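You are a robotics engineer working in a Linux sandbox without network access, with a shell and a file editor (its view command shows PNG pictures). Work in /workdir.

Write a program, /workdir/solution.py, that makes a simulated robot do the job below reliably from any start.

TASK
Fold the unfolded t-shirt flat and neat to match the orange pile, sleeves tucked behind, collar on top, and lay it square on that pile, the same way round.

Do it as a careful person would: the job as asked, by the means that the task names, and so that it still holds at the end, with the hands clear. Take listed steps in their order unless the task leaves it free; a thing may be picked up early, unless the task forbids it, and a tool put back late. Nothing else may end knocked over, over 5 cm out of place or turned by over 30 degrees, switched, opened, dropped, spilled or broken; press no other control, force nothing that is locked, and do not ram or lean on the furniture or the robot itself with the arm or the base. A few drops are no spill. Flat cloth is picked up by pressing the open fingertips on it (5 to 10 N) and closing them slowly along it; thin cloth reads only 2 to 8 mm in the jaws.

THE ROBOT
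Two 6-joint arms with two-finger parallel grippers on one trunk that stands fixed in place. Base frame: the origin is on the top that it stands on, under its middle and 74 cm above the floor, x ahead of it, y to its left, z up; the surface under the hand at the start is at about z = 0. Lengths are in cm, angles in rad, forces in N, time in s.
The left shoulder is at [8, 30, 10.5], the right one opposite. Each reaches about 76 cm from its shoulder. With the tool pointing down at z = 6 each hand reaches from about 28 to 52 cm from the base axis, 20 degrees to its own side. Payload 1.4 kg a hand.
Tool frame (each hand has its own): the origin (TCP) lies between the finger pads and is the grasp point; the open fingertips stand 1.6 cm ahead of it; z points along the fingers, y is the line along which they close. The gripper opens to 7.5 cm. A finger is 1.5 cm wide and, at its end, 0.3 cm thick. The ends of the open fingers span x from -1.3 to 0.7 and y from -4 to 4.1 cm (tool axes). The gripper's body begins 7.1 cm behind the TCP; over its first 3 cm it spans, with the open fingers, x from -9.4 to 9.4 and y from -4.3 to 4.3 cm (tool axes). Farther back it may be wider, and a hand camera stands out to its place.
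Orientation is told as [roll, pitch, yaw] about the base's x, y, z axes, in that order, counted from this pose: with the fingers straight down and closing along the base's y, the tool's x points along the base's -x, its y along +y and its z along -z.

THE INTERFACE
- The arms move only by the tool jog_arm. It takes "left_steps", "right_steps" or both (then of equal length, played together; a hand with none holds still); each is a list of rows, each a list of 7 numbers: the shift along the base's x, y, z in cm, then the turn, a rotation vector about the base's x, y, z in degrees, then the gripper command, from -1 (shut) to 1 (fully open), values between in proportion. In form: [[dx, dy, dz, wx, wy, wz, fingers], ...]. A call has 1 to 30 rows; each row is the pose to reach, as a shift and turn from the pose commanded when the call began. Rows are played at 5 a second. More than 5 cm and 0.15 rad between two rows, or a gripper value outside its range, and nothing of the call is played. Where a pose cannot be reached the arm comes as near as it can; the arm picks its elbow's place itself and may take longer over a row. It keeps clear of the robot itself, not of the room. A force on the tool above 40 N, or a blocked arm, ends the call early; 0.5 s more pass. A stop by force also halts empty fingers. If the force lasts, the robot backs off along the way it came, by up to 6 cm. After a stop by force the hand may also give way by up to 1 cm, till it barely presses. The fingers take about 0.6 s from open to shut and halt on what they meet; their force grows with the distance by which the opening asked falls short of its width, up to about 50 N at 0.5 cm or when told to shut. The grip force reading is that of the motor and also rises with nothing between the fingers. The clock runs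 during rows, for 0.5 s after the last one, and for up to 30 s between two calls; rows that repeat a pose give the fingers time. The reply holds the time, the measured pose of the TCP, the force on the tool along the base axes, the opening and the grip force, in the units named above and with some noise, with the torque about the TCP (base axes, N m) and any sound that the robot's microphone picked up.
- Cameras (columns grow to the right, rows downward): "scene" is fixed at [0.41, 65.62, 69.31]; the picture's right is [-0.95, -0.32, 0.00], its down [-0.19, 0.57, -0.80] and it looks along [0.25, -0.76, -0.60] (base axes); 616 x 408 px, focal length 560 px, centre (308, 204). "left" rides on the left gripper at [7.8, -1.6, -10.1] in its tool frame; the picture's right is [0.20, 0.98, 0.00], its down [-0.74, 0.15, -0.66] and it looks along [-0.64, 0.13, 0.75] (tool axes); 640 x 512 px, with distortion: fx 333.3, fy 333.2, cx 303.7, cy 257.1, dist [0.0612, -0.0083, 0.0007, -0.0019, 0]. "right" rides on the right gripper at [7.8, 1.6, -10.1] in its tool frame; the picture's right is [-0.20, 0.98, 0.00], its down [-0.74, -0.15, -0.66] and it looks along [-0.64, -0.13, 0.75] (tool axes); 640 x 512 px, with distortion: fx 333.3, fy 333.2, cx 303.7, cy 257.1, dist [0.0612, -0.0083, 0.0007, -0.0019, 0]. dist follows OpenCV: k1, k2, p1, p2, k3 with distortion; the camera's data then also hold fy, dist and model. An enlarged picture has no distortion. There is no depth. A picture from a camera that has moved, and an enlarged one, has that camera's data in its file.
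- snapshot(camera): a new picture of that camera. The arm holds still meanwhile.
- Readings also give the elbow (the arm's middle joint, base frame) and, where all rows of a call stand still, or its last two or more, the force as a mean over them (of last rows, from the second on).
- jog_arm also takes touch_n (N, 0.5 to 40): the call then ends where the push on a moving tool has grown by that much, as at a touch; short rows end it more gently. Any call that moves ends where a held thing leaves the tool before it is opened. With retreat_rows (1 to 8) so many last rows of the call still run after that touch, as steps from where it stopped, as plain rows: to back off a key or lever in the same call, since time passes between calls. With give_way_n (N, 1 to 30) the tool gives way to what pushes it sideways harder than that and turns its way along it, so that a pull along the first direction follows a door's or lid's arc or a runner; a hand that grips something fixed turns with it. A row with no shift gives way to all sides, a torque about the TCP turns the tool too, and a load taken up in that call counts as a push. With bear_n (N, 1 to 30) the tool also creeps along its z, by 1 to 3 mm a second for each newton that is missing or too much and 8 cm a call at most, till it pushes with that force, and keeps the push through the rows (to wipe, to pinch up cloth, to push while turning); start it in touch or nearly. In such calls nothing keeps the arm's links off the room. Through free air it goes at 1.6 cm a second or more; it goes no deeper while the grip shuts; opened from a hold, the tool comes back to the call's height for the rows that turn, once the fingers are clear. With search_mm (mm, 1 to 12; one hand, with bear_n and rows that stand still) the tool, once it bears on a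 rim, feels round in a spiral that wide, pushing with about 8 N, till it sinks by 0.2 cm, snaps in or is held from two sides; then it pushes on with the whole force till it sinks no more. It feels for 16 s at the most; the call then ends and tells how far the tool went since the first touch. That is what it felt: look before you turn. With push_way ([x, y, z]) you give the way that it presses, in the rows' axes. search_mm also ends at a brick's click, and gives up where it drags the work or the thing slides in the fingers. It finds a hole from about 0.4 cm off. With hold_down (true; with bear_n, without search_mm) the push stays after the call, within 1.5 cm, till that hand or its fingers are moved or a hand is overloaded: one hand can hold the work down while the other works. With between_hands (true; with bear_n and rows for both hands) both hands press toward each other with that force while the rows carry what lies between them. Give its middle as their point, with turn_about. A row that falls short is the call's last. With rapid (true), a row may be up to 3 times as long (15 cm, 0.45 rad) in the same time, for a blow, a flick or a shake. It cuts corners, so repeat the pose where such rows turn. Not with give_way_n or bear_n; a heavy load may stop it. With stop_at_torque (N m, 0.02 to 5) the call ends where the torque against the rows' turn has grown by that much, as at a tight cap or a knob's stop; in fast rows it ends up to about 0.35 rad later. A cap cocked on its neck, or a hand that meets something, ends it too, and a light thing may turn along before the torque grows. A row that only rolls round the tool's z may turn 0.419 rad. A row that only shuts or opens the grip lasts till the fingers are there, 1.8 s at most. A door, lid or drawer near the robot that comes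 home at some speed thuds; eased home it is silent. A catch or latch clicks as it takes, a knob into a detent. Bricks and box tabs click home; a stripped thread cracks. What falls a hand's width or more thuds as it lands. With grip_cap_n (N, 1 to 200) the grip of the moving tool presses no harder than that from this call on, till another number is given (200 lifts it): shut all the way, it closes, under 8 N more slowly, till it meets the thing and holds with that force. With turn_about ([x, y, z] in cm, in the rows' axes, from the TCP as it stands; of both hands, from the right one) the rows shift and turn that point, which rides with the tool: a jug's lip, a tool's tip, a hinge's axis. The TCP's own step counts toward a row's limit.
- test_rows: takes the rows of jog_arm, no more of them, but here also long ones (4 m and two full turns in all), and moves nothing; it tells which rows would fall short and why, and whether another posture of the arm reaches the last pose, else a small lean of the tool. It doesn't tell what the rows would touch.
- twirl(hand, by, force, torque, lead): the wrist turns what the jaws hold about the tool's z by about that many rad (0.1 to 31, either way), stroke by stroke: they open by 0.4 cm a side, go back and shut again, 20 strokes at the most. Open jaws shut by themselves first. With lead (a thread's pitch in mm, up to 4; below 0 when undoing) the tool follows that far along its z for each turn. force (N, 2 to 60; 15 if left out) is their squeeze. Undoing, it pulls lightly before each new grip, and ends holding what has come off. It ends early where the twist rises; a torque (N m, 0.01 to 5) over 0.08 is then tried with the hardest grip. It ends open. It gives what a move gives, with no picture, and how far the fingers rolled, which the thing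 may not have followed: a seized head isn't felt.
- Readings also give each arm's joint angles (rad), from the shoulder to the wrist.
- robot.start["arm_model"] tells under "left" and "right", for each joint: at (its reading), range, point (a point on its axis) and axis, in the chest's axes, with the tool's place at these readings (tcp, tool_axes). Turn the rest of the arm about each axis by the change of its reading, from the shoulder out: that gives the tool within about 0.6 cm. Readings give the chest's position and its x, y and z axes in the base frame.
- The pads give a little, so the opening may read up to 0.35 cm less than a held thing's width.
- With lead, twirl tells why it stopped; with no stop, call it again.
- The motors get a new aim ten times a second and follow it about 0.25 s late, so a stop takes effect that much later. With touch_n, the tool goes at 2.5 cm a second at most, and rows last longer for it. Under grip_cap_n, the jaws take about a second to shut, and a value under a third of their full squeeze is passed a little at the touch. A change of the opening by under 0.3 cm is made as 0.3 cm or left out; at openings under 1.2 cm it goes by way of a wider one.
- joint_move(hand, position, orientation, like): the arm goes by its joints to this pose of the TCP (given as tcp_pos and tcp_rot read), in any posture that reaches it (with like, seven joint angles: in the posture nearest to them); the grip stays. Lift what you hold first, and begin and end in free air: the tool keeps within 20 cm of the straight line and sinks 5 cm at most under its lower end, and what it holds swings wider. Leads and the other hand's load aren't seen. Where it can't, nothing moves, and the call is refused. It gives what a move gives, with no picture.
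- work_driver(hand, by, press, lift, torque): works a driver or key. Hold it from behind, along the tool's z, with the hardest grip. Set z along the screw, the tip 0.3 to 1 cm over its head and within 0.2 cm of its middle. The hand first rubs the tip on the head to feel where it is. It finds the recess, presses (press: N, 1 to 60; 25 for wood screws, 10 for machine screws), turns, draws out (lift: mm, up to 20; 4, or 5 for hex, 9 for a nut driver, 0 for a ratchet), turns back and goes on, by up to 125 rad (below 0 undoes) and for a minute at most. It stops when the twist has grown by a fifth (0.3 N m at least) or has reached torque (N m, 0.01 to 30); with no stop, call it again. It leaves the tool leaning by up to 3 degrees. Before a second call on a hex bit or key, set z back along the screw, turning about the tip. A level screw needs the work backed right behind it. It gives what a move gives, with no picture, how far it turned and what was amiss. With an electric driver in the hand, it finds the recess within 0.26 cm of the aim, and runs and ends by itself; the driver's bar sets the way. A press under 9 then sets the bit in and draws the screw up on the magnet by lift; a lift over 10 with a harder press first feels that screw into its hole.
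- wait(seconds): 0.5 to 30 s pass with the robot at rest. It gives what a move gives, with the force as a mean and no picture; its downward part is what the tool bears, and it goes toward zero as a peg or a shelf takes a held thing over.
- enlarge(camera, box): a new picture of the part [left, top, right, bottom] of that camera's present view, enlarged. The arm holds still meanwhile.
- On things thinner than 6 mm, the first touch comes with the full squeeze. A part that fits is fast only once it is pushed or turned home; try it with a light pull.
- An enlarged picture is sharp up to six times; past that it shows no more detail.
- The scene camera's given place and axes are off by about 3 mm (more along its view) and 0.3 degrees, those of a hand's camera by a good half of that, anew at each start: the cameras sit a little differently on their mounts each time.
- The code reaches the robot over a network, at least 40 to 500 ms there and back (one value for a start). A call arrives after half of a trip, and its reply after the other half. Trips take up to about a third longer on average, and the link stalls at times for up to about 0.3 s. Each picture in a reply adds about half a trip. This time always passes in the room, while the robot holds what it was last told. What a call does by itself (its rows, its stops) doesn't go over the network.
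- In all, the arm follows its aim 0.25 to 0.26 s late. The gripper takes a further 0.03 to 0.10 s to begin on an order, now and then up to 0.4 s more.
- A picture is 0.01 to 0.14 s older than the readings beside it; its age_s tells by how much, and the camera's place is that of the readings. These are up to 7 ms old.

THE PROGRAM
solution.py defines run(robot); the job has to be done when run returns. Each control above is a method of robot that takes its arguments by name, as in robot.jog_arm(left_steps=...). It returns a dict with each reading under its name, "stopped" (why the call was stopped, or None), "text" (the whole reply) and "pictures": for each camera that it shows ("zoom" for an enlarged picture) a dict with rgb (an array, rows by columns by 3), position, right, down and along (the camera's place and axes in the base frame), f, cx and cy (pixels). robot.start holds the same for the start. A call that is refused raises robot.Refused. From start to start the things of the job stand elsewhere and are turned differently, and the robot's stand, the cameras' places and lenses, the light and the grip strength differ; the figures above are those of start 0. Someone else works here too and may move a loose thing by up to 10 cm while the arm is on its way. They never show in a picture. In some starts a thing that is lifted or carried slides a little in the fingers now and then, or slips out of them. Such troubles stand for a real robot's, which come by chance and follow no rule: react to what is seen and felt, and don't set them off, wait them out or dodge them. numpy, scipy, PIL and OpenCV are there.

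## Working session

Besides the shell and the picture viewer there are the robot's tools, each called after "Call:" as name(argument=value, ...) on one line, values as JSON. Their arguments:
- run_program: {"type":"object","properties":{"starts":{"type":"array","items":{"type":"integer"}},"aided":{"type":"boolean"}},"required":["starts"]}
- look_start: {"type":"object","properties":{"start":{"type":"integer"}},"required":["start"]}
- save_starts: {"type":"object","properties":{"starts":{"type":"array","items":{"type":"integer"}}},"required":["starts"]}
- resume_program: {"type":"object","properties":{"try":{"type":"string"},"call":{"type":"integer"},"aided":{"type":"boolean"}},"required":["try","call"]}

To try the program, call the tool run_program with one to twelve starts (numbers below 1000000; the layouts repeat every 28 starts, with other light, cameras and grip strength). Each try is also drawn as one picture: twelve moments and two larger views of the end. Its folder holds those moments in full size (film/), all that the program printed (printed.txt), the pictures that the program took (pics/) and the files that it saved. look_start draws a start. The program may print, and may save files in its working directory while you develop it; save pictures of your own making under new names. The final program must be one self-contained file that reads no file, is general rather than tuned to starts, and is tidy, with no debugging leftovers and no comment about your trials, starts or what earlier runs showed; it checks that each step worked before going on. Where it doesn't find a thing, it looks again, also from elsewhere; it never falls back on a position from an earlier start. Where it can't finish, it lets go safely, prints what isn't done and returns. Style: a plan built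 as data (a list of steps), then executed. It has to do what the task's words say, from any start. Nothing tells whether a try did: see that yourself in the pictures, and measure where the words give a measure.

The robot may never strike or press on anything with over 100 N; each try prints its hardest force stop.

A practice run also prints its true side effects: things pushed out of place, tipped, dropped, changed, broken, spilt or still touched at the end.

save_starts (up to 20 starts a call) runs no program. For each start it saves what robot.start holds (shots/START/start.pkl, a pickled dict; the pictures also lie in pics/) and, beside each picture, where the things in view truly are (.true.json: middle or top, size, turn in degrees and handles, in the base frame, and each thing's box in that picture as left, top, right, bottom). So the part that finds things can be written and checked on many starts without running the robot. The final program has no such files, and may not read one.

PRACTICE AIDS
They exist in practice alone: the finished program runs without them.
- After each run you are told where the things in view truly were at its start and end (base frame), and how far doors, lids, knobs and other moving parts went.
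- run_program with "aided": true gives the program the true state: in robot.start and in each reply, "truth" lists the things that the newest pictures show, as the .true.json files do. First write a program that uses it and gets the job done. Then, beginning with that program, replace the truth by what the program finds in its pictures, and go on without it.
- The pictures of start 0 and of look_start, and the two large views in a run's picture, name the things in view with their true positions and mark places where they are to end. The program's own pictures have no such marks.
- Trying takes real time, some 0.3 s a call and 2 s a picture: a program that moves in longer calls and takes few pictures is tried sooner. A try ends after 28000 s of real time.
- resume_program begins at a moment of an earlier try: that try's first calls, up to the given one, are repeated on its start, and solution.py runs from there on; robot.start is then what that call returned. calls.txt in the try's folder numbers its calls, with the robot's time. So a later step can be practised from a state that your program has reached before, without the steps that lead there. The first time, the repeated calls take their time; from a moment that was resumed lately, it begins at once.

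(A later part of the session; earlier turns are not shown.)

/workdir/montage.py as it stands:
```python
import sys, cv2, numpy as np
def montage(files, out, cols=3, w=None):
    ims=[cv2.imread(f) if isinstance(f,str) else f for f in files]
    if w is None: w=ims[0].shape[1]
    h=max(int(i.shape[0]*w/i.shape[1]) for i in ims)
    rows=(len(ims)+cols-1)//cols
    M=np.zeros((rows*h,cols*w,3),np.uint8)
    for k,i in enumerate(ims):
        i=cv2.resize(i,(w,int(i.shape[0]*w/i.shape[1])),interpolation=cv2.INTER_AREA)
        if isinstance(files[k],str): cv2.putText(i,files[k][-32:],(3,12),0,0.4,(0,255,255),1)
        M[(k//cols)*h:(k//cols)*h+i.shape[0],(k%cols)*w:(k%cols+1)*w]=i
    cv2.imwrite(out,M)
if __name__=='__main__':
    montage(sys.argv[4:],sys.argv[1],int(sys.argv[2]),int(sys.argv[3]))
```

```bash
cd /workdir; python3 - <<'E'
import json,glob,pickle
for i in range(30):
    T={}
    for f in glob.glob(f'shots/{i}/pics/*.true.json'):
        for t in json.load(open(f))['things']: T[t['name']]=t
    d=pickle.load(open(f'shots/{i}/start.pkl','rb'))
    s=d['pictures']['scene']
    print(i,'cam',s['position'],round(s['f']),' | '.join(f"{n[:12]} {t['centre'][:2]} {t.get('yaw','')}" for n,t in sorted(T.items()) if 'napkin'not in n or 'tub' in n if 'tea' not in n), T['orange t-shirt']['top_z'])
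for f in glob.glob(f'shots/7/pics/*scene.true.json'):
    for t in json.load(open(f))['things']: print(t)
E
```

```text
0 cam [ 0.41 65.62 69.31] 560 laundry tub [20.7, 0.0] -95.0 | napkin tub [43.3, -24.5] -90.0 | orange t-shi [20.2, 0.0]  11.5
1 cam [15.71 56.01 81.31] 511 laundry tub [21.6, -11.1] -102.0 | napkin tub [43.3, -34.5] -90.0 | orange t-shi [21.1, -11.1]  11.5
2 cam [-22.72 -20.27  84.91] 560 laundry tub [21.7, -25.0] -96.0 | napkin tub [43.3, -44.5] -90.0 | orange t-shi [21.1, -25.0]  | towel tub [43.3, 67.5] -90.0 11.5
3 cam [  7.99  74.15 113.34] 560 laundry tub [19.2, -3.1] -110.0 | napkin tub [43.3, -24.5] -90.0 | orange t-shi [18.7, -3.0]  11.5
4 cam [-6.81 62.39 70.03] 560 laundry tub [21.4, -3.5] -104.0 | napkin tub [43.3, -24.5] -90.0 | orange t-shi [20.9, -3.5]  11.5
5 cam [-23.27 -13.35  87.1 ] 560 folded orang [27.5, 40.7] -89.0 | laundry tub [21.8, -21.4] -89.0 | napkin tub [43.3, -44.5] -90.0 | orange t-shi [21.3, -21.5]  | towel tub [43.3, 67.5] -90.0 11.5
6 cam [ 8.6  47.08 89.52] 560 laundry tub [20.8, -3.4] -76.0 | napkin tub [43.3, -24.5] -90.0 | orange t-shi [20.3, -3.6]  11.5
7 cam [-44.08 -28.15  59.66] 560 folded orang [22.9, 51.8] -75.0 | laundry tub [23.6, -17.1] -96.0 | napkin tub [43.3, -34.5] -90.0 | orange t-shi [23.1, -17.2]  11.5
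8 cam [10.45 51.72 86.37] 560 laundry tub [19.7, -0.9] -81.0 | napkin tub [43.3, -24.5] -90.0 | orange t-shi [19.2, -1.1]  11.5
9 cam [ 4.2  63.51 70.95] 560 laundry tub [20.9, -12.5] -95.0 | napkin tub [43.3, -34.5] -90.0 | orange t-shi [20.4, -12.6]  11.5
10 cam [ 12.67  70.62 116.34] 560 laundry tub [19.2, -2.2] -75.0 | napkin tub [43.3, -24.5] -90.0 | orange t-shi [18.8, -2.4]  11.5
11 cam [-17.86  55.76  72.61] 560 laundry tub [19.0, -4.7] -85.0 | napkin tub [43.3, -24.5] -90.0 | orange t-shi [18.5, -4.9]  11.5
12 cam [ 8.59 64.91 72.44] 560 laundry tub [20.5, -4.1] -103.0 | napkin tub [43.3, -24.5] -90.0 | orange t-shi [19.9, -4.1]  11.5
13 cam [28.6  48.32 85.91] 506 laundry tub [21.3, -26.9] -88.0 | napkin tub [43.3, -44.5] -90.0 | orange t-shi [20.8, -27.0]  | towel tub [43.3, 67.5] -90.0 11.5
14 cam [22.43 54.04 83.91] 497 laundry tub [20.4, -7.5] -78.0 | napkin tub [43.3, -24.5] -90.0 | orange t-shi [19.9, -7.7]  11.5
15 cam [32.33 47.75 85.37] 422 laundry tub [22.3, -26.7] -86.0 | napkin tub [43.3, -44.5] -90.0 | orange t-shi [21.8, -26.8]  | towel tub [43.3, 67.5] -90.0 11.5
16 cam [-15.01 -44.85  77.48] 560 folded orang [27.0, 42.2] -96.0 | laundry tub [23.3, -19.5] -84.0 | napkin tub [43.3, -44.5] -90.0 | orange t-shi [22.8, -19.7]  | towel tub [43.3, 67.5] -90.0 11.5
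17 cam [ 7.44 65.63 68.01] 560 folded orang [22.5, 51.4] -67.0 | laundry tub [22.9, -13.1] -97.0 | napkin tub [43.3, -34.5] -90.0 | orange t-shi [22.4, -13.2]  11.5
18 cam [-69.43  -8.67  90.27] 560 folded orang [28.1, 41.6] -93.0 | laundry tub [22.4, -25.1] -82.0 | napkin tub [43.3, -44.5] -90.0 | orange t-shi [21.9, -25.2]  | towel tub [43.3, 67.5] -90.0 11.5
19 cam [-1.87 54.15 80.54] 560 laundry tub [21.7, -3.1] -98.0 | napkin tub [43.3, -24.5] -90.0 | orange t-shi [21.2, -3.1]  11.5
20 cam [ 0.81 62.48 74.28] 560 laundry tub [19.8, -4.3] -107.0 | napkin tub [43.3, -24.5] -90.0 | orange t-shi [19.2, -4.3]  11.5
21 cam [-2.12 67.56 64.68] 560 laundry tub [20.4, -6.2] -94.0 | napkin tub [43.3, -24.5] -90.0 | orange t-shi [19.9, -6.3]  11.5
22 cam [-3.08 94.28 89.73] 560 laundry tub [19.4, -4.5] -105.0 | napkin tub [43.3, -24.5] -90.0 | orange t-shi [18.9, -4.5]  11.5
23 cam [-28.52  87.65  84.79] 560 laundry tub [21.2, -0.9] -77.0 | napkin tub [43.3, -24.5] -90.0 | orange t-shi [20.7, -1.1]  11.5
24 cam [-39.06  -5.42  73.19] 560 folded orang [20.0, 53.6] -93.0 | laundry tub [21.5, -25.2] -84.0 | napkin tub [43.3, -44.5] -90.0 | orange t-shi [21.0, -25.3]  | towel tub [43.3, 67.5] -90.0 11.5
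25 cam [-10.32  63.65  65.51] 560 laundry tub [21.2, -7.8] -77.0 | napkin tub [43.3, -24.5] -90.0 | orange t-shi [20.7, -8.0]  11.5
26 cam [20.49 55.32 80.82] 456 laundry tub [22.5, -18.1] -87.0 | napkin tub [43.3, -34.5] -90.0 | orange t-shi [22.0, -18.2]  11.5
27 cam [ 26.   -13.29 102.59] 390 laundry tub [20.6, -8.0] -81.0 | napkin tub [43.3, -24.5] -90.0 | orange t-shi [20.2, -8.1]  11.5
28 cam [11.14 57.2  81.27] 560 laundry tub [20.7, 0.0] -95.0 | napkin tub [43.3, -24.5] -90.0 | orange t-shi [20.2, 0.0]  11.5
29 cam [25.69 48.53 87.34] 465 laundry tub [21.6, -11.1] -102.0 | napkin tub [43.3, -34.5] -90.0 | orange t-shi [21.1, -11.1]  11.5
{'name': 'orange t-shirt', 'centre': [23.1, -17.2, 3.9], 'corners': [[17.5, -22.6, 5.0], [28.1, -26.0, 1.8], [27.6, -8.2, 0.9], [19.2, -6.4, 0.8]], 'top_z': 11.5, 'own_corners': [[25.7, -12.3, 0.5], [24.6, -18.8, 0.6], [24.3, -25.8, 0.5], [19.7, -10.0, 0.5]], 'lies_open': 0.17, 'neck': [23.2, -22.7, 4.5], 'box': [345, 279, 467, 351]}
{'name': 'green napkin', 'centre': [43.4, -27.8, 2.0], 'corners': [[35.4, -22.8, 0.5], [36.3, -36.6, 0.6], [50.9, -35.8, 0.6], [51.2, -21.7, 2.5]], 'top_z': 5.3, 'own_corners': [[36.3, -36.6, 0.6], [50.9, -35.8, 0.6], [51.2, -22.2, 0.7], [35.4, -22.8, 0.5]], 'lies_open': 0.27, 'box': [447, 236, 534, 287]}
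{'name': 'napkin tub', 'centre': [43.3, -34.5, 3.0], 'size': [28.0, 16.6, 6.0], 'yaw': -90.0, 'tilt': 0, 'foot_top_z': [0.0, 6.0], 'box': [440, 224, 616, 334]}
{'name': 'red napkin', 'centre': [43.3, -41.1, 2.0], 'corners': [[35.8, -34.8, 1.0], [36.0, -48.1, 2.3], [51.3, -47.0, 0.7], [51.2, -34.7, 0.5]], 'top_z': 5.6, 'own_corners': [[35.5, -46.4, 2.3], [51.3, -47.0, 0.7], [51.2, -34.7, 0.5], [35.8, -34.8, 1.0]], 'lies_open': 0.24, 'box': [527, 245, 616, 305]}
{'name': 'laundry tub', 'centre': [23.6, -17.1, 3.5], 'size': [28.0, 16.6, 7.0], 'yaw': -96.0, 'tilt': 0, 'foot_top_z': [0.0, 7.0], 'box': [302, 252, 480, 392]}
{'name': 'folded orange t-shirt', 'centre': [21.9, 50.7, 3.1], 'size': [18.9, 22.9, 2.1], 'yaw': -72.0, 'tilt': 0, 'foot_top_z': [2.1, 4.2], 'box': [0, 212, 115, 278]}
{'name': 'folded orange t-shirt', 'centre': [22.9, 51.8, 1.0], 'size': [18.9, 22.9, 2.1], 'yaw': -75.0, 'tilt': 0, 'foot_top_z': [-0.2, 2.2], 'box': [0, 226, 116, 286]}
```

```bash
cd /workdir; cat > kin.py <<'E'
import numpy as np, pickle
from scipy.spatial.transform import Rotation as Rot
from scipy.optimize import least_squares
S=pickle.load(open('/workdir/shots/0/start.pkl','rb'))
R0=np.diag([-1.,1,-1])
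def fk(hand,q,pts=False):
    m=S['arm_model'][hand]
    R=np.eye(3);t=np.zeros(3);P=[]
    for a,p,ax,qq in zip(m['at'],m['point'],m['axis'],q):
        p=np.array(p);ax=np.array(ax)
        P.append(R@p+t+[0,0,10.5])
        r=Rot.from_rotvec(ax*(qq-a)).as_matrix()
        t=R@(p-r@p)+t;R=R@r
    out=(R@np.array(m['tcp'])+t+[0,0,10.5],R@np.array(m['tool_axes']).T)
    return out+(P,) if pts else out
def ik(hand,p,R,q0=None):
    m=S['arm_model'][hand];idx=[0,1,3,4,5,6]
    lo=np.array(m['range'])[idx,0];hi=np.array(m['range'])[idx,1]
    q=np.array(m['at']) if q0 is None else np.array(q0)
    def f(x):
        qq=q.copy();qq[idx]=x
        a,b=fk(hand,qq)
        return np.r_[a-p,20*Rot.from_matrix(b@R.T).as_rotvec()]
    r=least_squares(f,np.clip(q[idx],lo+1e-4,hi-1e-4),bounds=(lo,hi),max_nfev=60)
    q=q.copy();q[idx]=r.x
    return q,np.linalg.norm(r.fun)
def rpy(r,p,y): return Rot.from_euler('xyz',[r,p,y],degrees=True).as_matrix()@R0
if __name__=='__main__':
    for pitch in (10,0,-15,-30,-45,-60,-90):
        print('pitch',pitch)
        for z in (1,10,20,30,40,50,60):
            ok=[r for r in range(6,80,2) if ik('left',np.array([6+r,30,z]),rpy(0,pitch,0))[1]<0.1]
            print('  z',z,(min(ok),max(ok)) if ok else None)
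E
time python3 kin.py
```

```text
pitch 10
  z 1 (6, 42)
  z 10 (6, 34)
  z 20 None
  z 30 None
  z 40 None
  z 50 None
  z 60 None
pitch 0
  z 1 (6, 46)
  z 10 (6, 40)
  z 20 None
  z 30 None
  z 40 None
  z 50 None
  z 60 None
pitch -15
  z 1 (6, 52)
  z 10 (6, 48)
  z 20 (14, 40)
  z 30 None
  z 40 None
  z 50 None
  z 60 None
pitch -30
  z 1 (6, 60)
  z 10 (6, 56)
  z 20 (8, 50)
  z 30 (24, 34)
  z 40 None
  z 50 None
  z 60 None
pitch -45
  z 1 (14, 66)
  z 10 (8, 62)
  z 20 (6, 58)
  z 30 (12, 48)
  z 40 None
  z 50 None
  z 60 None
pitch -60
  z 1 (28, 70)
  z 10 (16, 70)
  z 20 (6, 64)
  z 30 (6, 58)
  z 40 (14, 44)
  z 50 None
  z 60 None
pitch -90
  z 1 (52, 76)
  z 10 (34, 76)
  z 20 (22, 74)
  z 30 (10, 70)
  z 40 (6, 64)
  z 50 (6, 52)
  z 60 None
real	0m59.327s
user	0m57.722s
sys	0m0.165s
```

```bash
cd /workdir; mkdir -p dev; cat > dev/base.py <<'E'
import numpy as np, time, json, pickle, cv2
from scipy.spatial.transform import Rotation as Rot, Slerp

HANDS = ("left", "right")
DOWN = np.diag([-1.0, 1.0, -1.0])

def rot(axis, deg):
    return Rot.from_euler(axis, deg, degrees=True).as_matrix()

def tool(yaw=0, lean=0, roll=0, spin=0):
    """heading yaw, fingers leaning outward by lean, sideways by roll, and spun about themselves"""
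    return rot("z", yaw) @ rot("y", -lean) @ rot("x", roll) @ rot("z", spin) @ DOWN

class Arms:
    def __init__(s, robot):
        s.robot = robot
        s.last = robot.start
        s.cmd = {h: s.read(h) for h in HANDS}
        s.grip = {h: 1.0 for h in HANDS}
    def read(s, h):
        return np.array(s.last[h + "_tcp_pos"], float), Rot.from_euler("xyz", s.last[h + "_tcp_rot"]).as_matrix() @ DOWN
    def go(s, speed=15, turn=30, hold=0, n=None, **kw):
        goal = {h: kw.pop(h) for h in HANDS if h in kw}
        need = 1
        for h, g in goal.items():
            p0, R0 = s.cmd[h]
            need = max(need, np.linalg.norm(np.array(g[0]) - p0) / speed * 5, np.degrees(Rot.from_matrix(g[1] @ R0.T).magnitude()) / turn * 5)
        n = n or int(np.ceil(need))
        path = {}
        for h, g in goal.items():
            p0, R0 = s.cmd[h]
            w = Rot.from_matrix(g[1] @ R0.T).as_rotvec()
            gr = g[2] if len(g) > 2 else s.grip[h]
            ts = list(np.arange(1, n + 1) / n) + [1] * hold
            path[h] = [(p0 + t * (np.array(g[0]) - p0), Rot.from_rotvec(w * t).as_matrix() @ R0, s.grip[h] + t * (gr - s.grip[h])) for t in ts]
        return s.play(path, **kw)
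    def play(s, path, **kw):
        n = len(next(iter(path.values())))
        for i in range(0, n, 30):
            args = {}
            for h, rows in path.items():
                p0, R0 = s.cmd[h]
                args[h + "_steps"] = [[*map(float, p - p0), *map(float, Rot.from_matrix(R @ R0.T).as_rotvec(degrees=True)), float(np.clip(g,-1,1))] for p, R, g in rows[i:i + 30]]
            t=time.time()
            s.last = s.robot.jog_arm(**args, **kw)
            s.dt=time.time()-t
            for h, rows in path.items():
                p, R, g = rows[i:i + 30][-1]
                s.cmd[h] = (p, R); s.grip[h] = g
            if s.last["stopped"]:
                print("stopped:", s.last["stopped"])
                for h in path: s.cmd[h] = s.read(h)
                break
        return s.last
E
cat dev/base.py > solution.py; cat >> solution.py <<'E'

def run(robot):
    a=Arms(robot)
    print(robot.start.get('truth'))
    t=time.time()
    r=a.go(left=([40,30,35],tool(0,45)),right=([40,-30,35],tool(0,45)))
    print(time.time()-t, r['text'], r.keys(), r['pictures'].keys())
    for pl,pr in [(([25,48,28],tool(45,35)),([25,-12,28],tool(45,35))),(([12,42,28],tool(60,35)),([18,-20,28],tool(45,35))),(([22,18,28],tool(-40,35)),([22,-40,28],tool(-30,35))),(([28,30,28],tool(0,35)),([18,-48,28],tool(-60,35)))]:
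        t=time.time()
        r=a.go(left=pl,right=pr)
        print(time.time()-t, r['text'])
        for c in ('left','right','scene'):
            t=time.time()
            s=robot.snapshot(camera=c)
            print(c,time.time()-t,s.keys())
        print(s.get('truth'))
E
```

```text
(no output)
```

Call:
run_program(starts=[0], aided=true)

```text
start 0: the program ran to its end; ended at 15 s after 17 calls; force stops 0; side effects: none; picture: runs/004_start0/film.png
truly, at the start (base frame, cm): orange t-shirt middle [20.2, 0.0, 3.9], its own corners (two of the hem, then the upper outer ends) [[22.7, 4.9, 0.5], [21.7, -1.6, 0.6], [21.6, -8.6, 0.5], [16.6, 7.1, 0.5]], the middle of its top edge [20.4, -5.5, 4.5], 17% lying open; red napkin middle [43.3, -31.1, 2.0], its own corners [[35.5, -36.4, 2.3], [51.3, -37.0, 0.7], [51.2, -24.7, 0.5], [35.8, -24.8, 1.0]], 24% lying open; napkin tub middle [43.3, -24.5, 3.0], turned -90.0 degrees; green napkin middle [43.4, -17.8, 2.0], its own corners [[36.3, -26.6, 0.6], [50.9, -25.8, 0.6], [51.2, -12.2, 0.7], [35.4, -12.8, 0.5]], 27% lying open; laundry tub middle [20.7, 0.0, 3.5], turned -95.0 degrees
truly, at the end (base frame, cm): orange t-shirt middle [20.2, 0.0, 3.9], its own corners (two of the hem, then the upper outer ends) [[22.7, 4.9, 0.5], [21.7, -1.6, 0.6], [21.6, -8.6, 0.5], [16.6, 7.1, 0.5]], the middle of its top edge [20.4, -5.5, 4.5], 17% lying open; folded orange t-shirt middle [18.3, 64.5, 3.1], turned -98.0 degrees; folded orange t-shirt middle [19.3, 64.1, 1.0], turned -101.0 degrees; laundry tub middle [20.7, 0.0, 3.5], turned -95.0 degrees; napkin tub middle [43.3, -24.5, 3.0], turned -90.0 degrees; green napkin middle [43.4, -17.8, 2.0], its own corners [[36.3, -26.6,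 0.6], [50.9, -25.8, 0.6], [51.2, -12.2, 0.7], [35.4, -12.8, 0.5]], 27% lying open; red napkin middle [43.3, -31.1, 2.0], its own corners [[35.5, -36.4, 2.3], [51.3, -37.0, 0.7], [51.2, -24.7, 0.5], [35.8, -24.8, 1.0]], 24% lying open
.1]
left_moment: [-0.02, 0.06, -0.06]
left_finger_gap: 7.5
left_grip_force: 0.0
left_joint angles: [-0.991, -0.546, 0.0, 1.623, 1.457, 1.677, 0.143]
left_elbow: [-0.41, 20.2, 33.11]
right_tcp_pos: [17.68, -22.27, 27.96]
right_tcp_rot: [0.0, -0.614, 0.634]
right_force: [0.2, 0.7, 1.9]
right_moment: [-0.02, 0.03, 0.03]
right_finger_gap: 7.5
right_grip_force: 0.1
right_joint angles: [0.552, -0.63, 0.0, 1.628, 1.531, 1.524, -0.068]
right_elbow: [-5.6, -37.1, 31.81]
right hand out of reach, approached as far as the arm can: row 2 (row 2: joint 4 at its end (1 is at the shoulder); short by 1.2 cm and 0.07 rad)
left joints allow a turn about the tool's z of: [1.92, -2.094]
right joints allow a turn about the tool's z of: [0.175, -0.524]
chest position: [0.02, -0.01, 10.51]
chest axes: [[1.0, 0.0, 0.0], [0.0, 1.0, 0.0], [0.0, 0.0, 1.0]]
left 0.9854090213775635 dict_keys(['stopped', 'text', 'taken', 'truth', 'pictures'])
right 0.8481965065002441 dict_keys(['stopped', 'text', 'taken', 'truth', 'pictures'])
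scene 0.5632681846618652 dict_keys(['stopped', 'text', 'taken', 'truth', 'pictures'])
[{'name': 'orange t-shirt', 'centre': [20.2, 0.0, 3.9], 'corners': [[13.7, -4.3, 7.1], [25.5, -8.7, 1.8], [24.4, 9.1, 0.9], [16.0, 10.6, 0.8]], 'top_z': 11.5, 'own_corners': [[22.7, 4.9, 0.5], [21.7, -1.6, 0.6], [21.6, -8.6, 0.5], [16.6, 7.1, 0.5]], 'lies_open': 0.17, 'neck': [20.4, -5.5, 4.5]}, {'name': 'folded orange t-shirt', 'centre': [18.3, 64.5, 3.1], 'size': [18.9, 22.9, 2.1], 'yaw': -98.0, 'tilt': 0, 'foot_top_z': [2.1, 4.2]}, {'name': 'folded orange t-shirt', 'centre': [19.3, 64.1, 1.0], 'size': [18.9, 22.9, 2.1], 'yaw': -101.0, 'tilt': 0, 'foot_top_z': [-0.2, 2.2]}, {'name': 'laundry tub', 'centre': [20.7, 0.0, 3.5], 'size': [28.0, 16.6, 7.0], 'yaw': -95.0, 'tilt': 0, 'foot_top_z': [0.0, 7.0]}, {'name': 'napkin tub', 'centre': [43.3, -24.5, 3.0], 'size': [28.0, 16.6, 6.0], 'yaw': -90.0, 'tilt': 0, 'foot_top_z': [0.0, 6.0]}, {'name': 'green napkin', 'centre': [43.4, -17.8, 2.0], 'corners': [[35.4, -12.8, 0.5], [36.3, -26.6, 0.6], [50.9, -25.8, 0.6], [51.2, -11.7, 2.5]], 'top_z': 5.3, 'own_corners': [[36.3, -26.6, 0.6], [50.9, -25.8, 0.6], [51.2, -12.2, 0.7], [35.4, -12.8, 0.5]], 'lies_open': 0.27}, {'name': 'red napkin', 'centre': [43.3, -31.1, 2.0], 'corners': [[35.8, -24.8, 1.0], [36.0, -38.1, 2.3], [51.3, -37.0, 0.7], [51.2, -24.7, 0.5]], 'top_z': 5.6, 'own_corners': [[35.5, -36.4, 2.3], [51.3, -37.0, 0.7], [51.2, -24.7, 0.5], [35.8, -24.8, 1.0]], 'lies_open': 0.24}]
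```

```bash
cd /workdir; ls runs/004_start0 runs/004_start0/*/; cat runs/004_start0/calls.txt; grep -v '^\[{' runs/004_start0/printed.txt | head -40 | cut -c1-400; python3 montage.py /tmp/m.png 3 616 runs/004_start0/pics/*.png
```

```text
runs/004_start0:
calls.txt
film
film.png
pics
printed.txt
solution.py

runs/004_start0/film/:
00_0s.png
01_5s.png
02_5s.png
03_6s.png
04_6s.png
05_9s.png
06_9s.png
07_12s.png
08_12s.png
09_14s.png
10_14s.png
11_15s.png

runs/004_start0/pics/:
000_left.json
000_left.png
000_right.json
000_right.png
000_scene.json
000_scene.png
004_left.json
004_left.png
005_right.json
005_right.png
006_scene.json
006_scene.png
008_left.json
008_left.png
009_right.json
009_right.png
010_scene.json
010_scene.png
012_left.json
012_left.png
013_right.json
013_right.png
014_scene.json
014_scene.png
016_left.json
016_left.png
017_right.json
017_right.png
018_scene.json
018_scene.png
1 2.4 s jog_arm
2 5.0 s jog_arm
3 5.3 s snapshot
4 5.8 s snapshot
5 6.2 s snapshot
6 8.2 s jog_arm
7 8.4 s snapshot
8 8.9 s snapshot
9 9.4 s snapshot
10 10.5 s jog_arm
11 10.8 s snapshot
12 11.3 s snapshot
13 11.7 s snapshot
14 13.1 s jog_arm
15 13.4 s snapshot
16 13.9 s snapshot
17 14.3 s snapshot
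1.1314125061035156 time: 2.4
left_tcp_pos: [40.0, 30.08, 35.03]
left_tcp_rot: [-0.004, -0.784, 0.0]
left_force: [2.3, -0.9, 5.1]
left_moment: [-0.05, 0.13, 0.03]
left_finger_gap: 7.5
left_grip_force: 0.1
left_joint angles: [-0.005, 0.03, 0.0, 0.972, 1.356, 1.564, -0.003]
left_elbow: [8.8, 30.0, 36.91]
right_tcp_pos: [39.66, -29.93, 35.04]
right_tcp_rot: [-0.003, -0.78, 0.0]
right_force: [-1.6, -0.6, -3.3]
right_moment: [-0.01, -0.02, 0.06]
right_finger_gap: 7.5
right_grip_force: 0.0
right_joint angles: [0.005, 0.023, 0.0, 0.974, 1.365, 1.578, 0.003]
right_elbow: [8.61, -30.01, 36.92]
left joints allow a turn about the tool's z of: [2.094, -2.094]
right joints allow a turn about the tool's z of: [2.094, -2.094]
chest position: [0.02, -0.01, 10.51]
chest axes: [[1.0, 0.0, 0.0], [0.0, 1.0, 0.0], [0.0, 0.0, 1.0]] dict_keys(['stopped', 'text', 'time', 'left_tcp_pos', 'left_tcp_rot', 'left_force', 'left_moment', 'left_finger_gap', 'left_grip_force', 'left_joint angles', 'left_elbow', 'right_tcp_pos', 'right_tcp_rot', 'right_force', 'right_moment', 'right_finger_gap', 'right_grip_force', 'right_joint angles', 'right_elbow', "left joints allow a t
1.1458392143249512 time: 5.0
left_tcp_pos: [24.81, 47.97, 28.04]
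left_tcp_rot: [0.0, -0.613, 0.787]
left_force: [0.3, -0.1, 1.2]
left_moment: [-0.01, -0.02, 0.04]
left_finger_gap: 7.5
left_grip_force: 0.0
left_joint angles: [-0.754, -0.269, 0.0, 1.477, 1.321, 1.59, 0.026]
left_elbow: [2.4, 26.61, 36.0]
right_tcp_pos: [25.04, -11.89, 27.98]
right_tcp_rot: [0.004, -0.611, 0.786]
right_force: [0.9, 1.3, 2.9]
right_moment: [-0.04, 0.05, 0.05]
right_finger_gap: 7.5
right_grip_force: 0.1
right_joint angles: [0.75, -0.258, 0.0, 1.473, 1.318, 1.548, -0.028]
right_elbow: [2.5, -33.21, 36.0]
left joints allow a turn about the tool's z of: [2.269, -2.094]
right joints allow a turn about the tool's z of: [2.269, -2.094]
```

View /tmp/m.png

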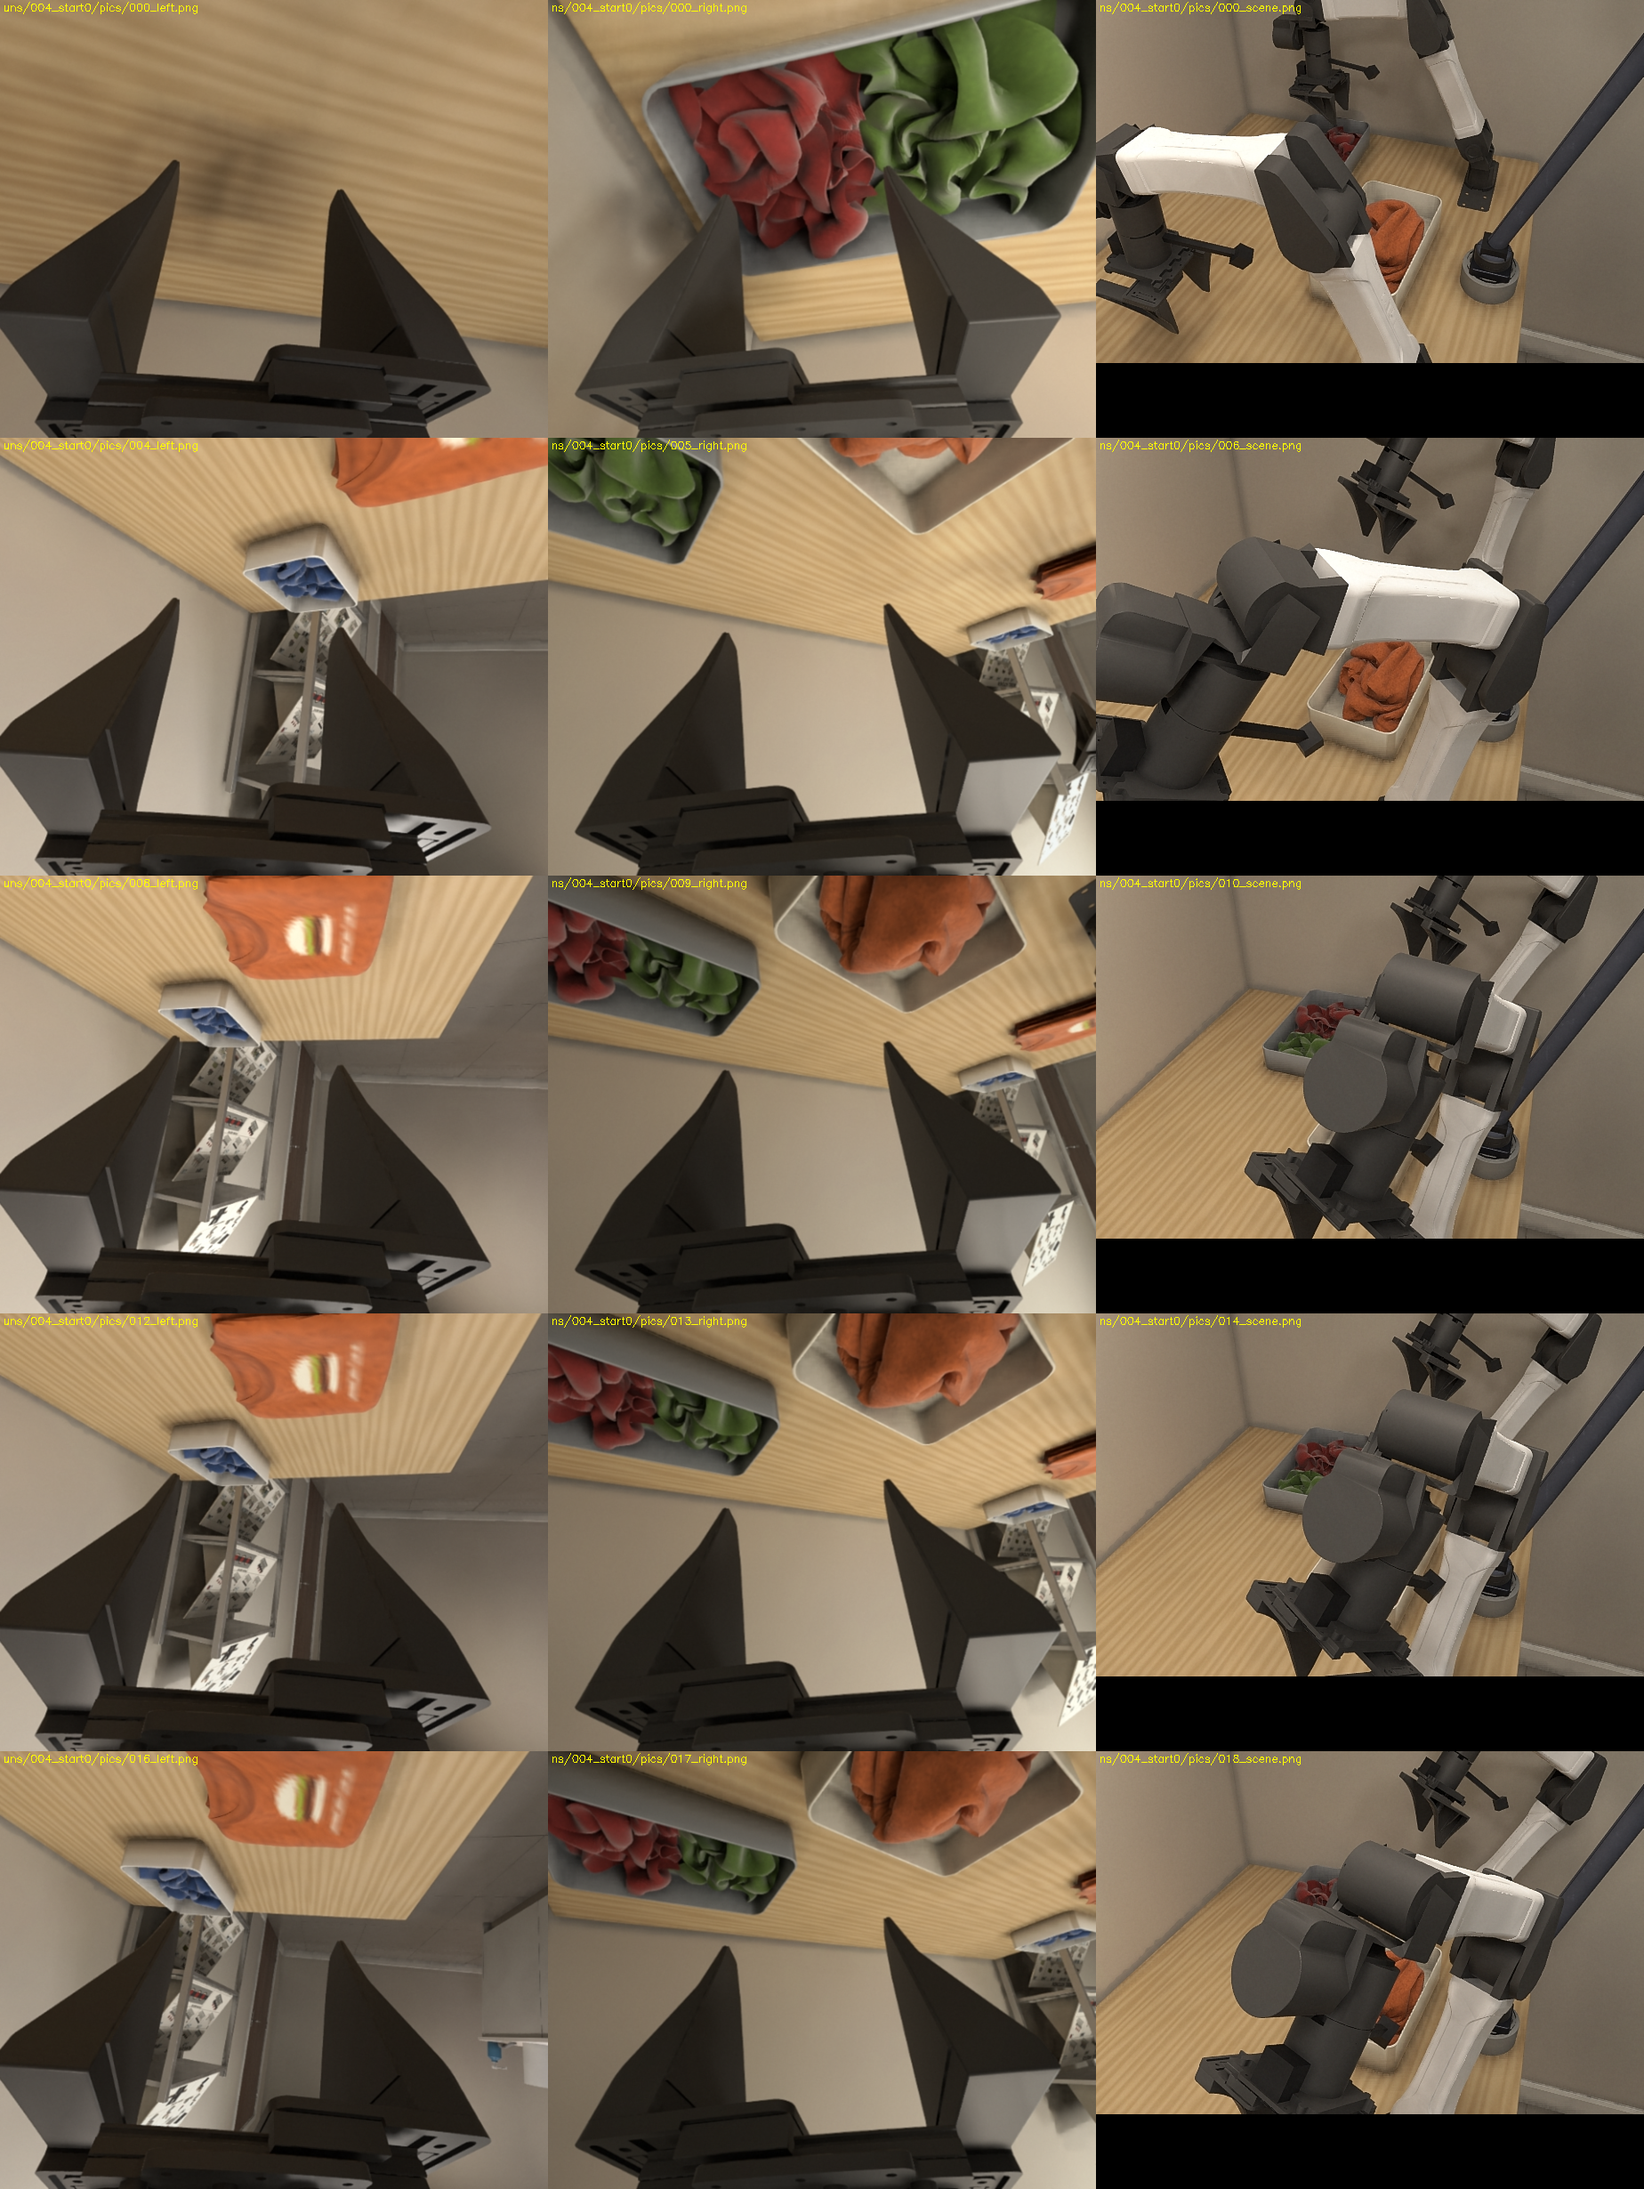

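View /workdir/runs/004_start0/film.png

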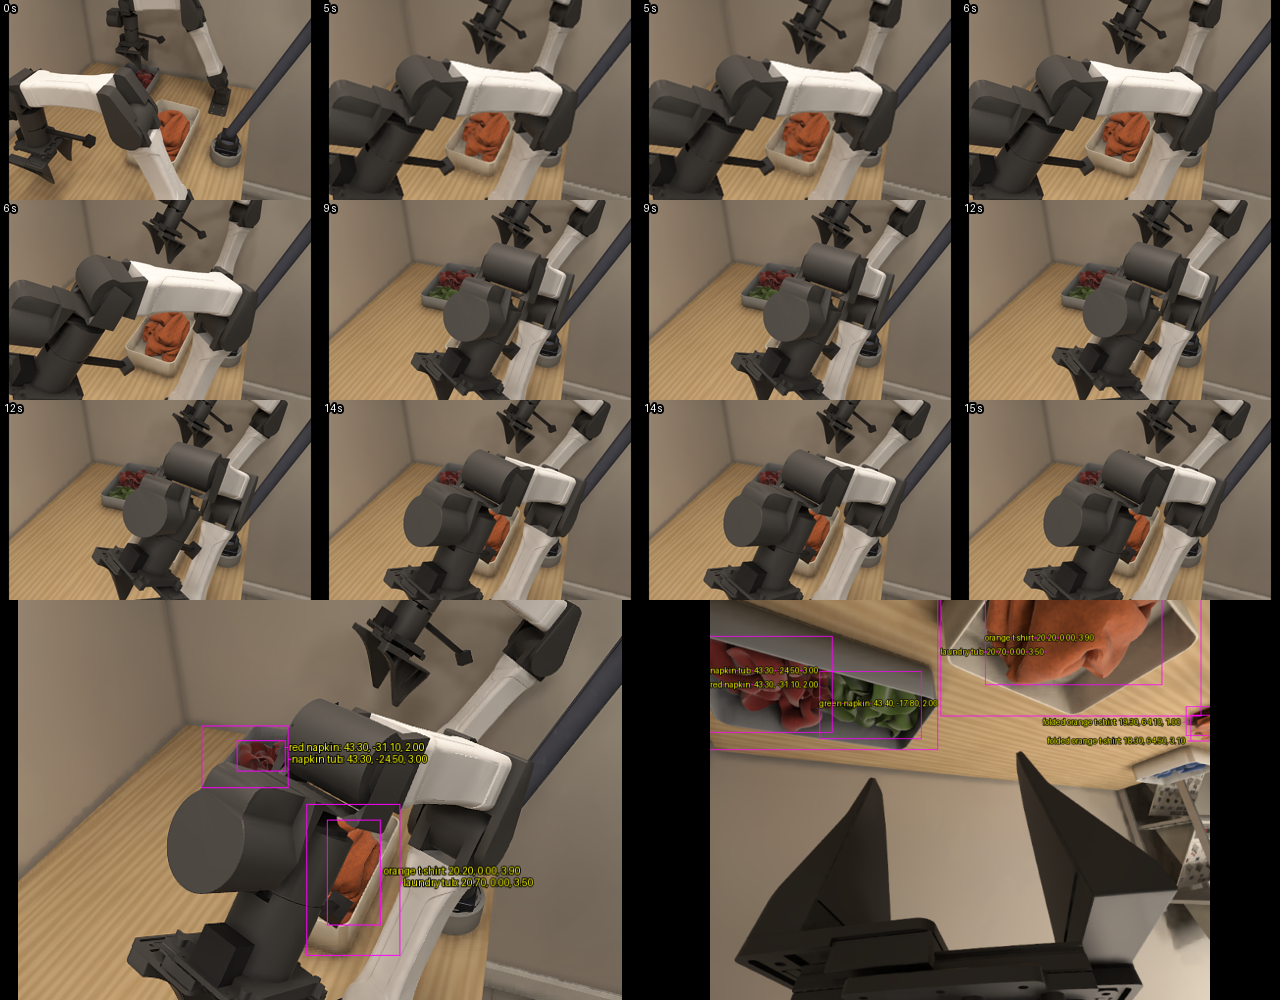

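```bash
cd /workdir; python3 -c "import torch" ; python3 -c "import numba"; python3 -c "import mujoco"; python3 -c "import sklearn"; python3 -c "import matplotlib"; which gcc g++ cc clang; pip list 2>/dev/null | head -40; cat > dev/view.py <<'E'
import numpy as np, cv2, json
def load(path):
    p=json.load(open(path[:-4]+'.json'))
    for k in ('position','right','down','along'): p[k]=np.array(p[k])
    p['rgb']=cv2.imread(path)[:,:,::-1].copy()
    return p
def project(p,P):
    d=np.asarray(P,float)-p['position']
    z=d@p['along'];zz=np.maximum(z,1e-3)
    x=d@p['right']/zz;y=d@p['down']/zz
    r2=x*x+y*y
    if 'dist' in p:
        k1,k2,p1,p2,k3=p['dist'];s=1+k1*r2+k2*r2*r2+k3*r2**3
        x,y=x*s+2*p1*x*y+p2*(r2+2*x*x),y*s+p1*(r2+2*y*y)+2*p2*x*y
    uv=np.stack([p['cx']+p['f']*x,p['cy']+p.get('fy',p['f'])*y],-1)
    uv[(z<1)|(r2>3)]=-1e4
    return uv
def ray(p,uv):
    K=np.array([[p['f'],0,p['cx']],[0,p.get('fy',p['f']),p['cy']],[0,0,1]])
    n=cv2.undistortPoints(np.array(uv,float).reshape(-1,1,2),K,np.array(p.get('dist',[0]*5),float)).reshape(-1,2)
    return n[:,:1]*p['right']+n[:,1:]*p['down']+p['along']
def ground(p,uv,z=0):
    r=ray(p,uv);return p['position']+r*((z-p['position'][2])/r[:,2:])
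def top(p,x=(-10,70),y=(-50,110),z=0,s=6,grid=True):
    X,Y=np.meshgrid(np.arange(x[1],x[0],-1/s),np.arange(y[1],y[0],-1/s),indexing='ij')
    uv=project(p,np.stack([X,Y,X*0+z],-1)).astype(np.float32)
    im=cv2.remap(p['rgb'],uv[...,0],uv[...,1],cv2.INTER_LINEAR)[:,:,::-1].copy()
    if grid:
        for a in range(int(np.ceil(x[0]/10))*10,int(x[1]),10):
            for b in range(int(np.ceil(y[0]/10))*10,int(y[1]),10):
                cv2.circle(im,(int((y[1]-b)*s),int((x[1]-a)*s)),1,(255,255,0),-1)
            cv2.putText(im,str(a),(0,int((x[1]-a)*s)),0,.35,(255,255,0))
        for b in range(int(np.ceil(y[0]/10))*10,int(y[1]),10): cv2.putText(im,str(b),(int((y[1]-b)*s),10),0,.35,(255,255,0))
    return im
E
python3 - <<'E'
import sys; sys.path.insert(0,'dev')
from view import *
from montage import montage
montage([top(load(f),s=4) for f in ['shots/3/pics/000_scene.png','shots/18/pics/000_scene.png','shots/27/pics/000_scene.png','shots/24/pics/000_scene.png','runs/004_start0/pics/008_left.png','runs/004_start0/pics/009_right.png']],'/tmp/m.png',2)
E
```

```text
Traceback (most recent call last):
  File "<string>", line 1, in <module>
    import torch
ModuleNotFoundError: No module named 'torch'
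Traceback (most recent call last):
  File "<string>", line 1, in <module>
    import numba
ModuleNotFoundError: No module named 'numba'
Traceback (most recent call last):
  File "<string>", line 1, in <module>
    import sklearn
ModuleNotFoundError: No module named 'sklearn'
Traceback (most recent call last):
  File "<string>", line 1, in <module>
    import matplotlib
ModuleNotFoundError: No module named 'matplotlib'
which: no gcc in (/usr/local/sbin:/usr/local/bin:/usr/sbin:/usr/bin:/sbin:/bin)
which: no g++ in (/usr/local/sbin:/usr/local/bin:/usr/sbin:/usr/bin:/sbin:/bin)
which: no cc in (/usr/local/sbin:/usr/local/bin:/usr/sbin:/usr/bin:/sbin:/bin)
which: no clang in (/usr/local/sbin:/usr/local/bin:/usr/sbin:/usr/bin:/sbin:/bin)
```

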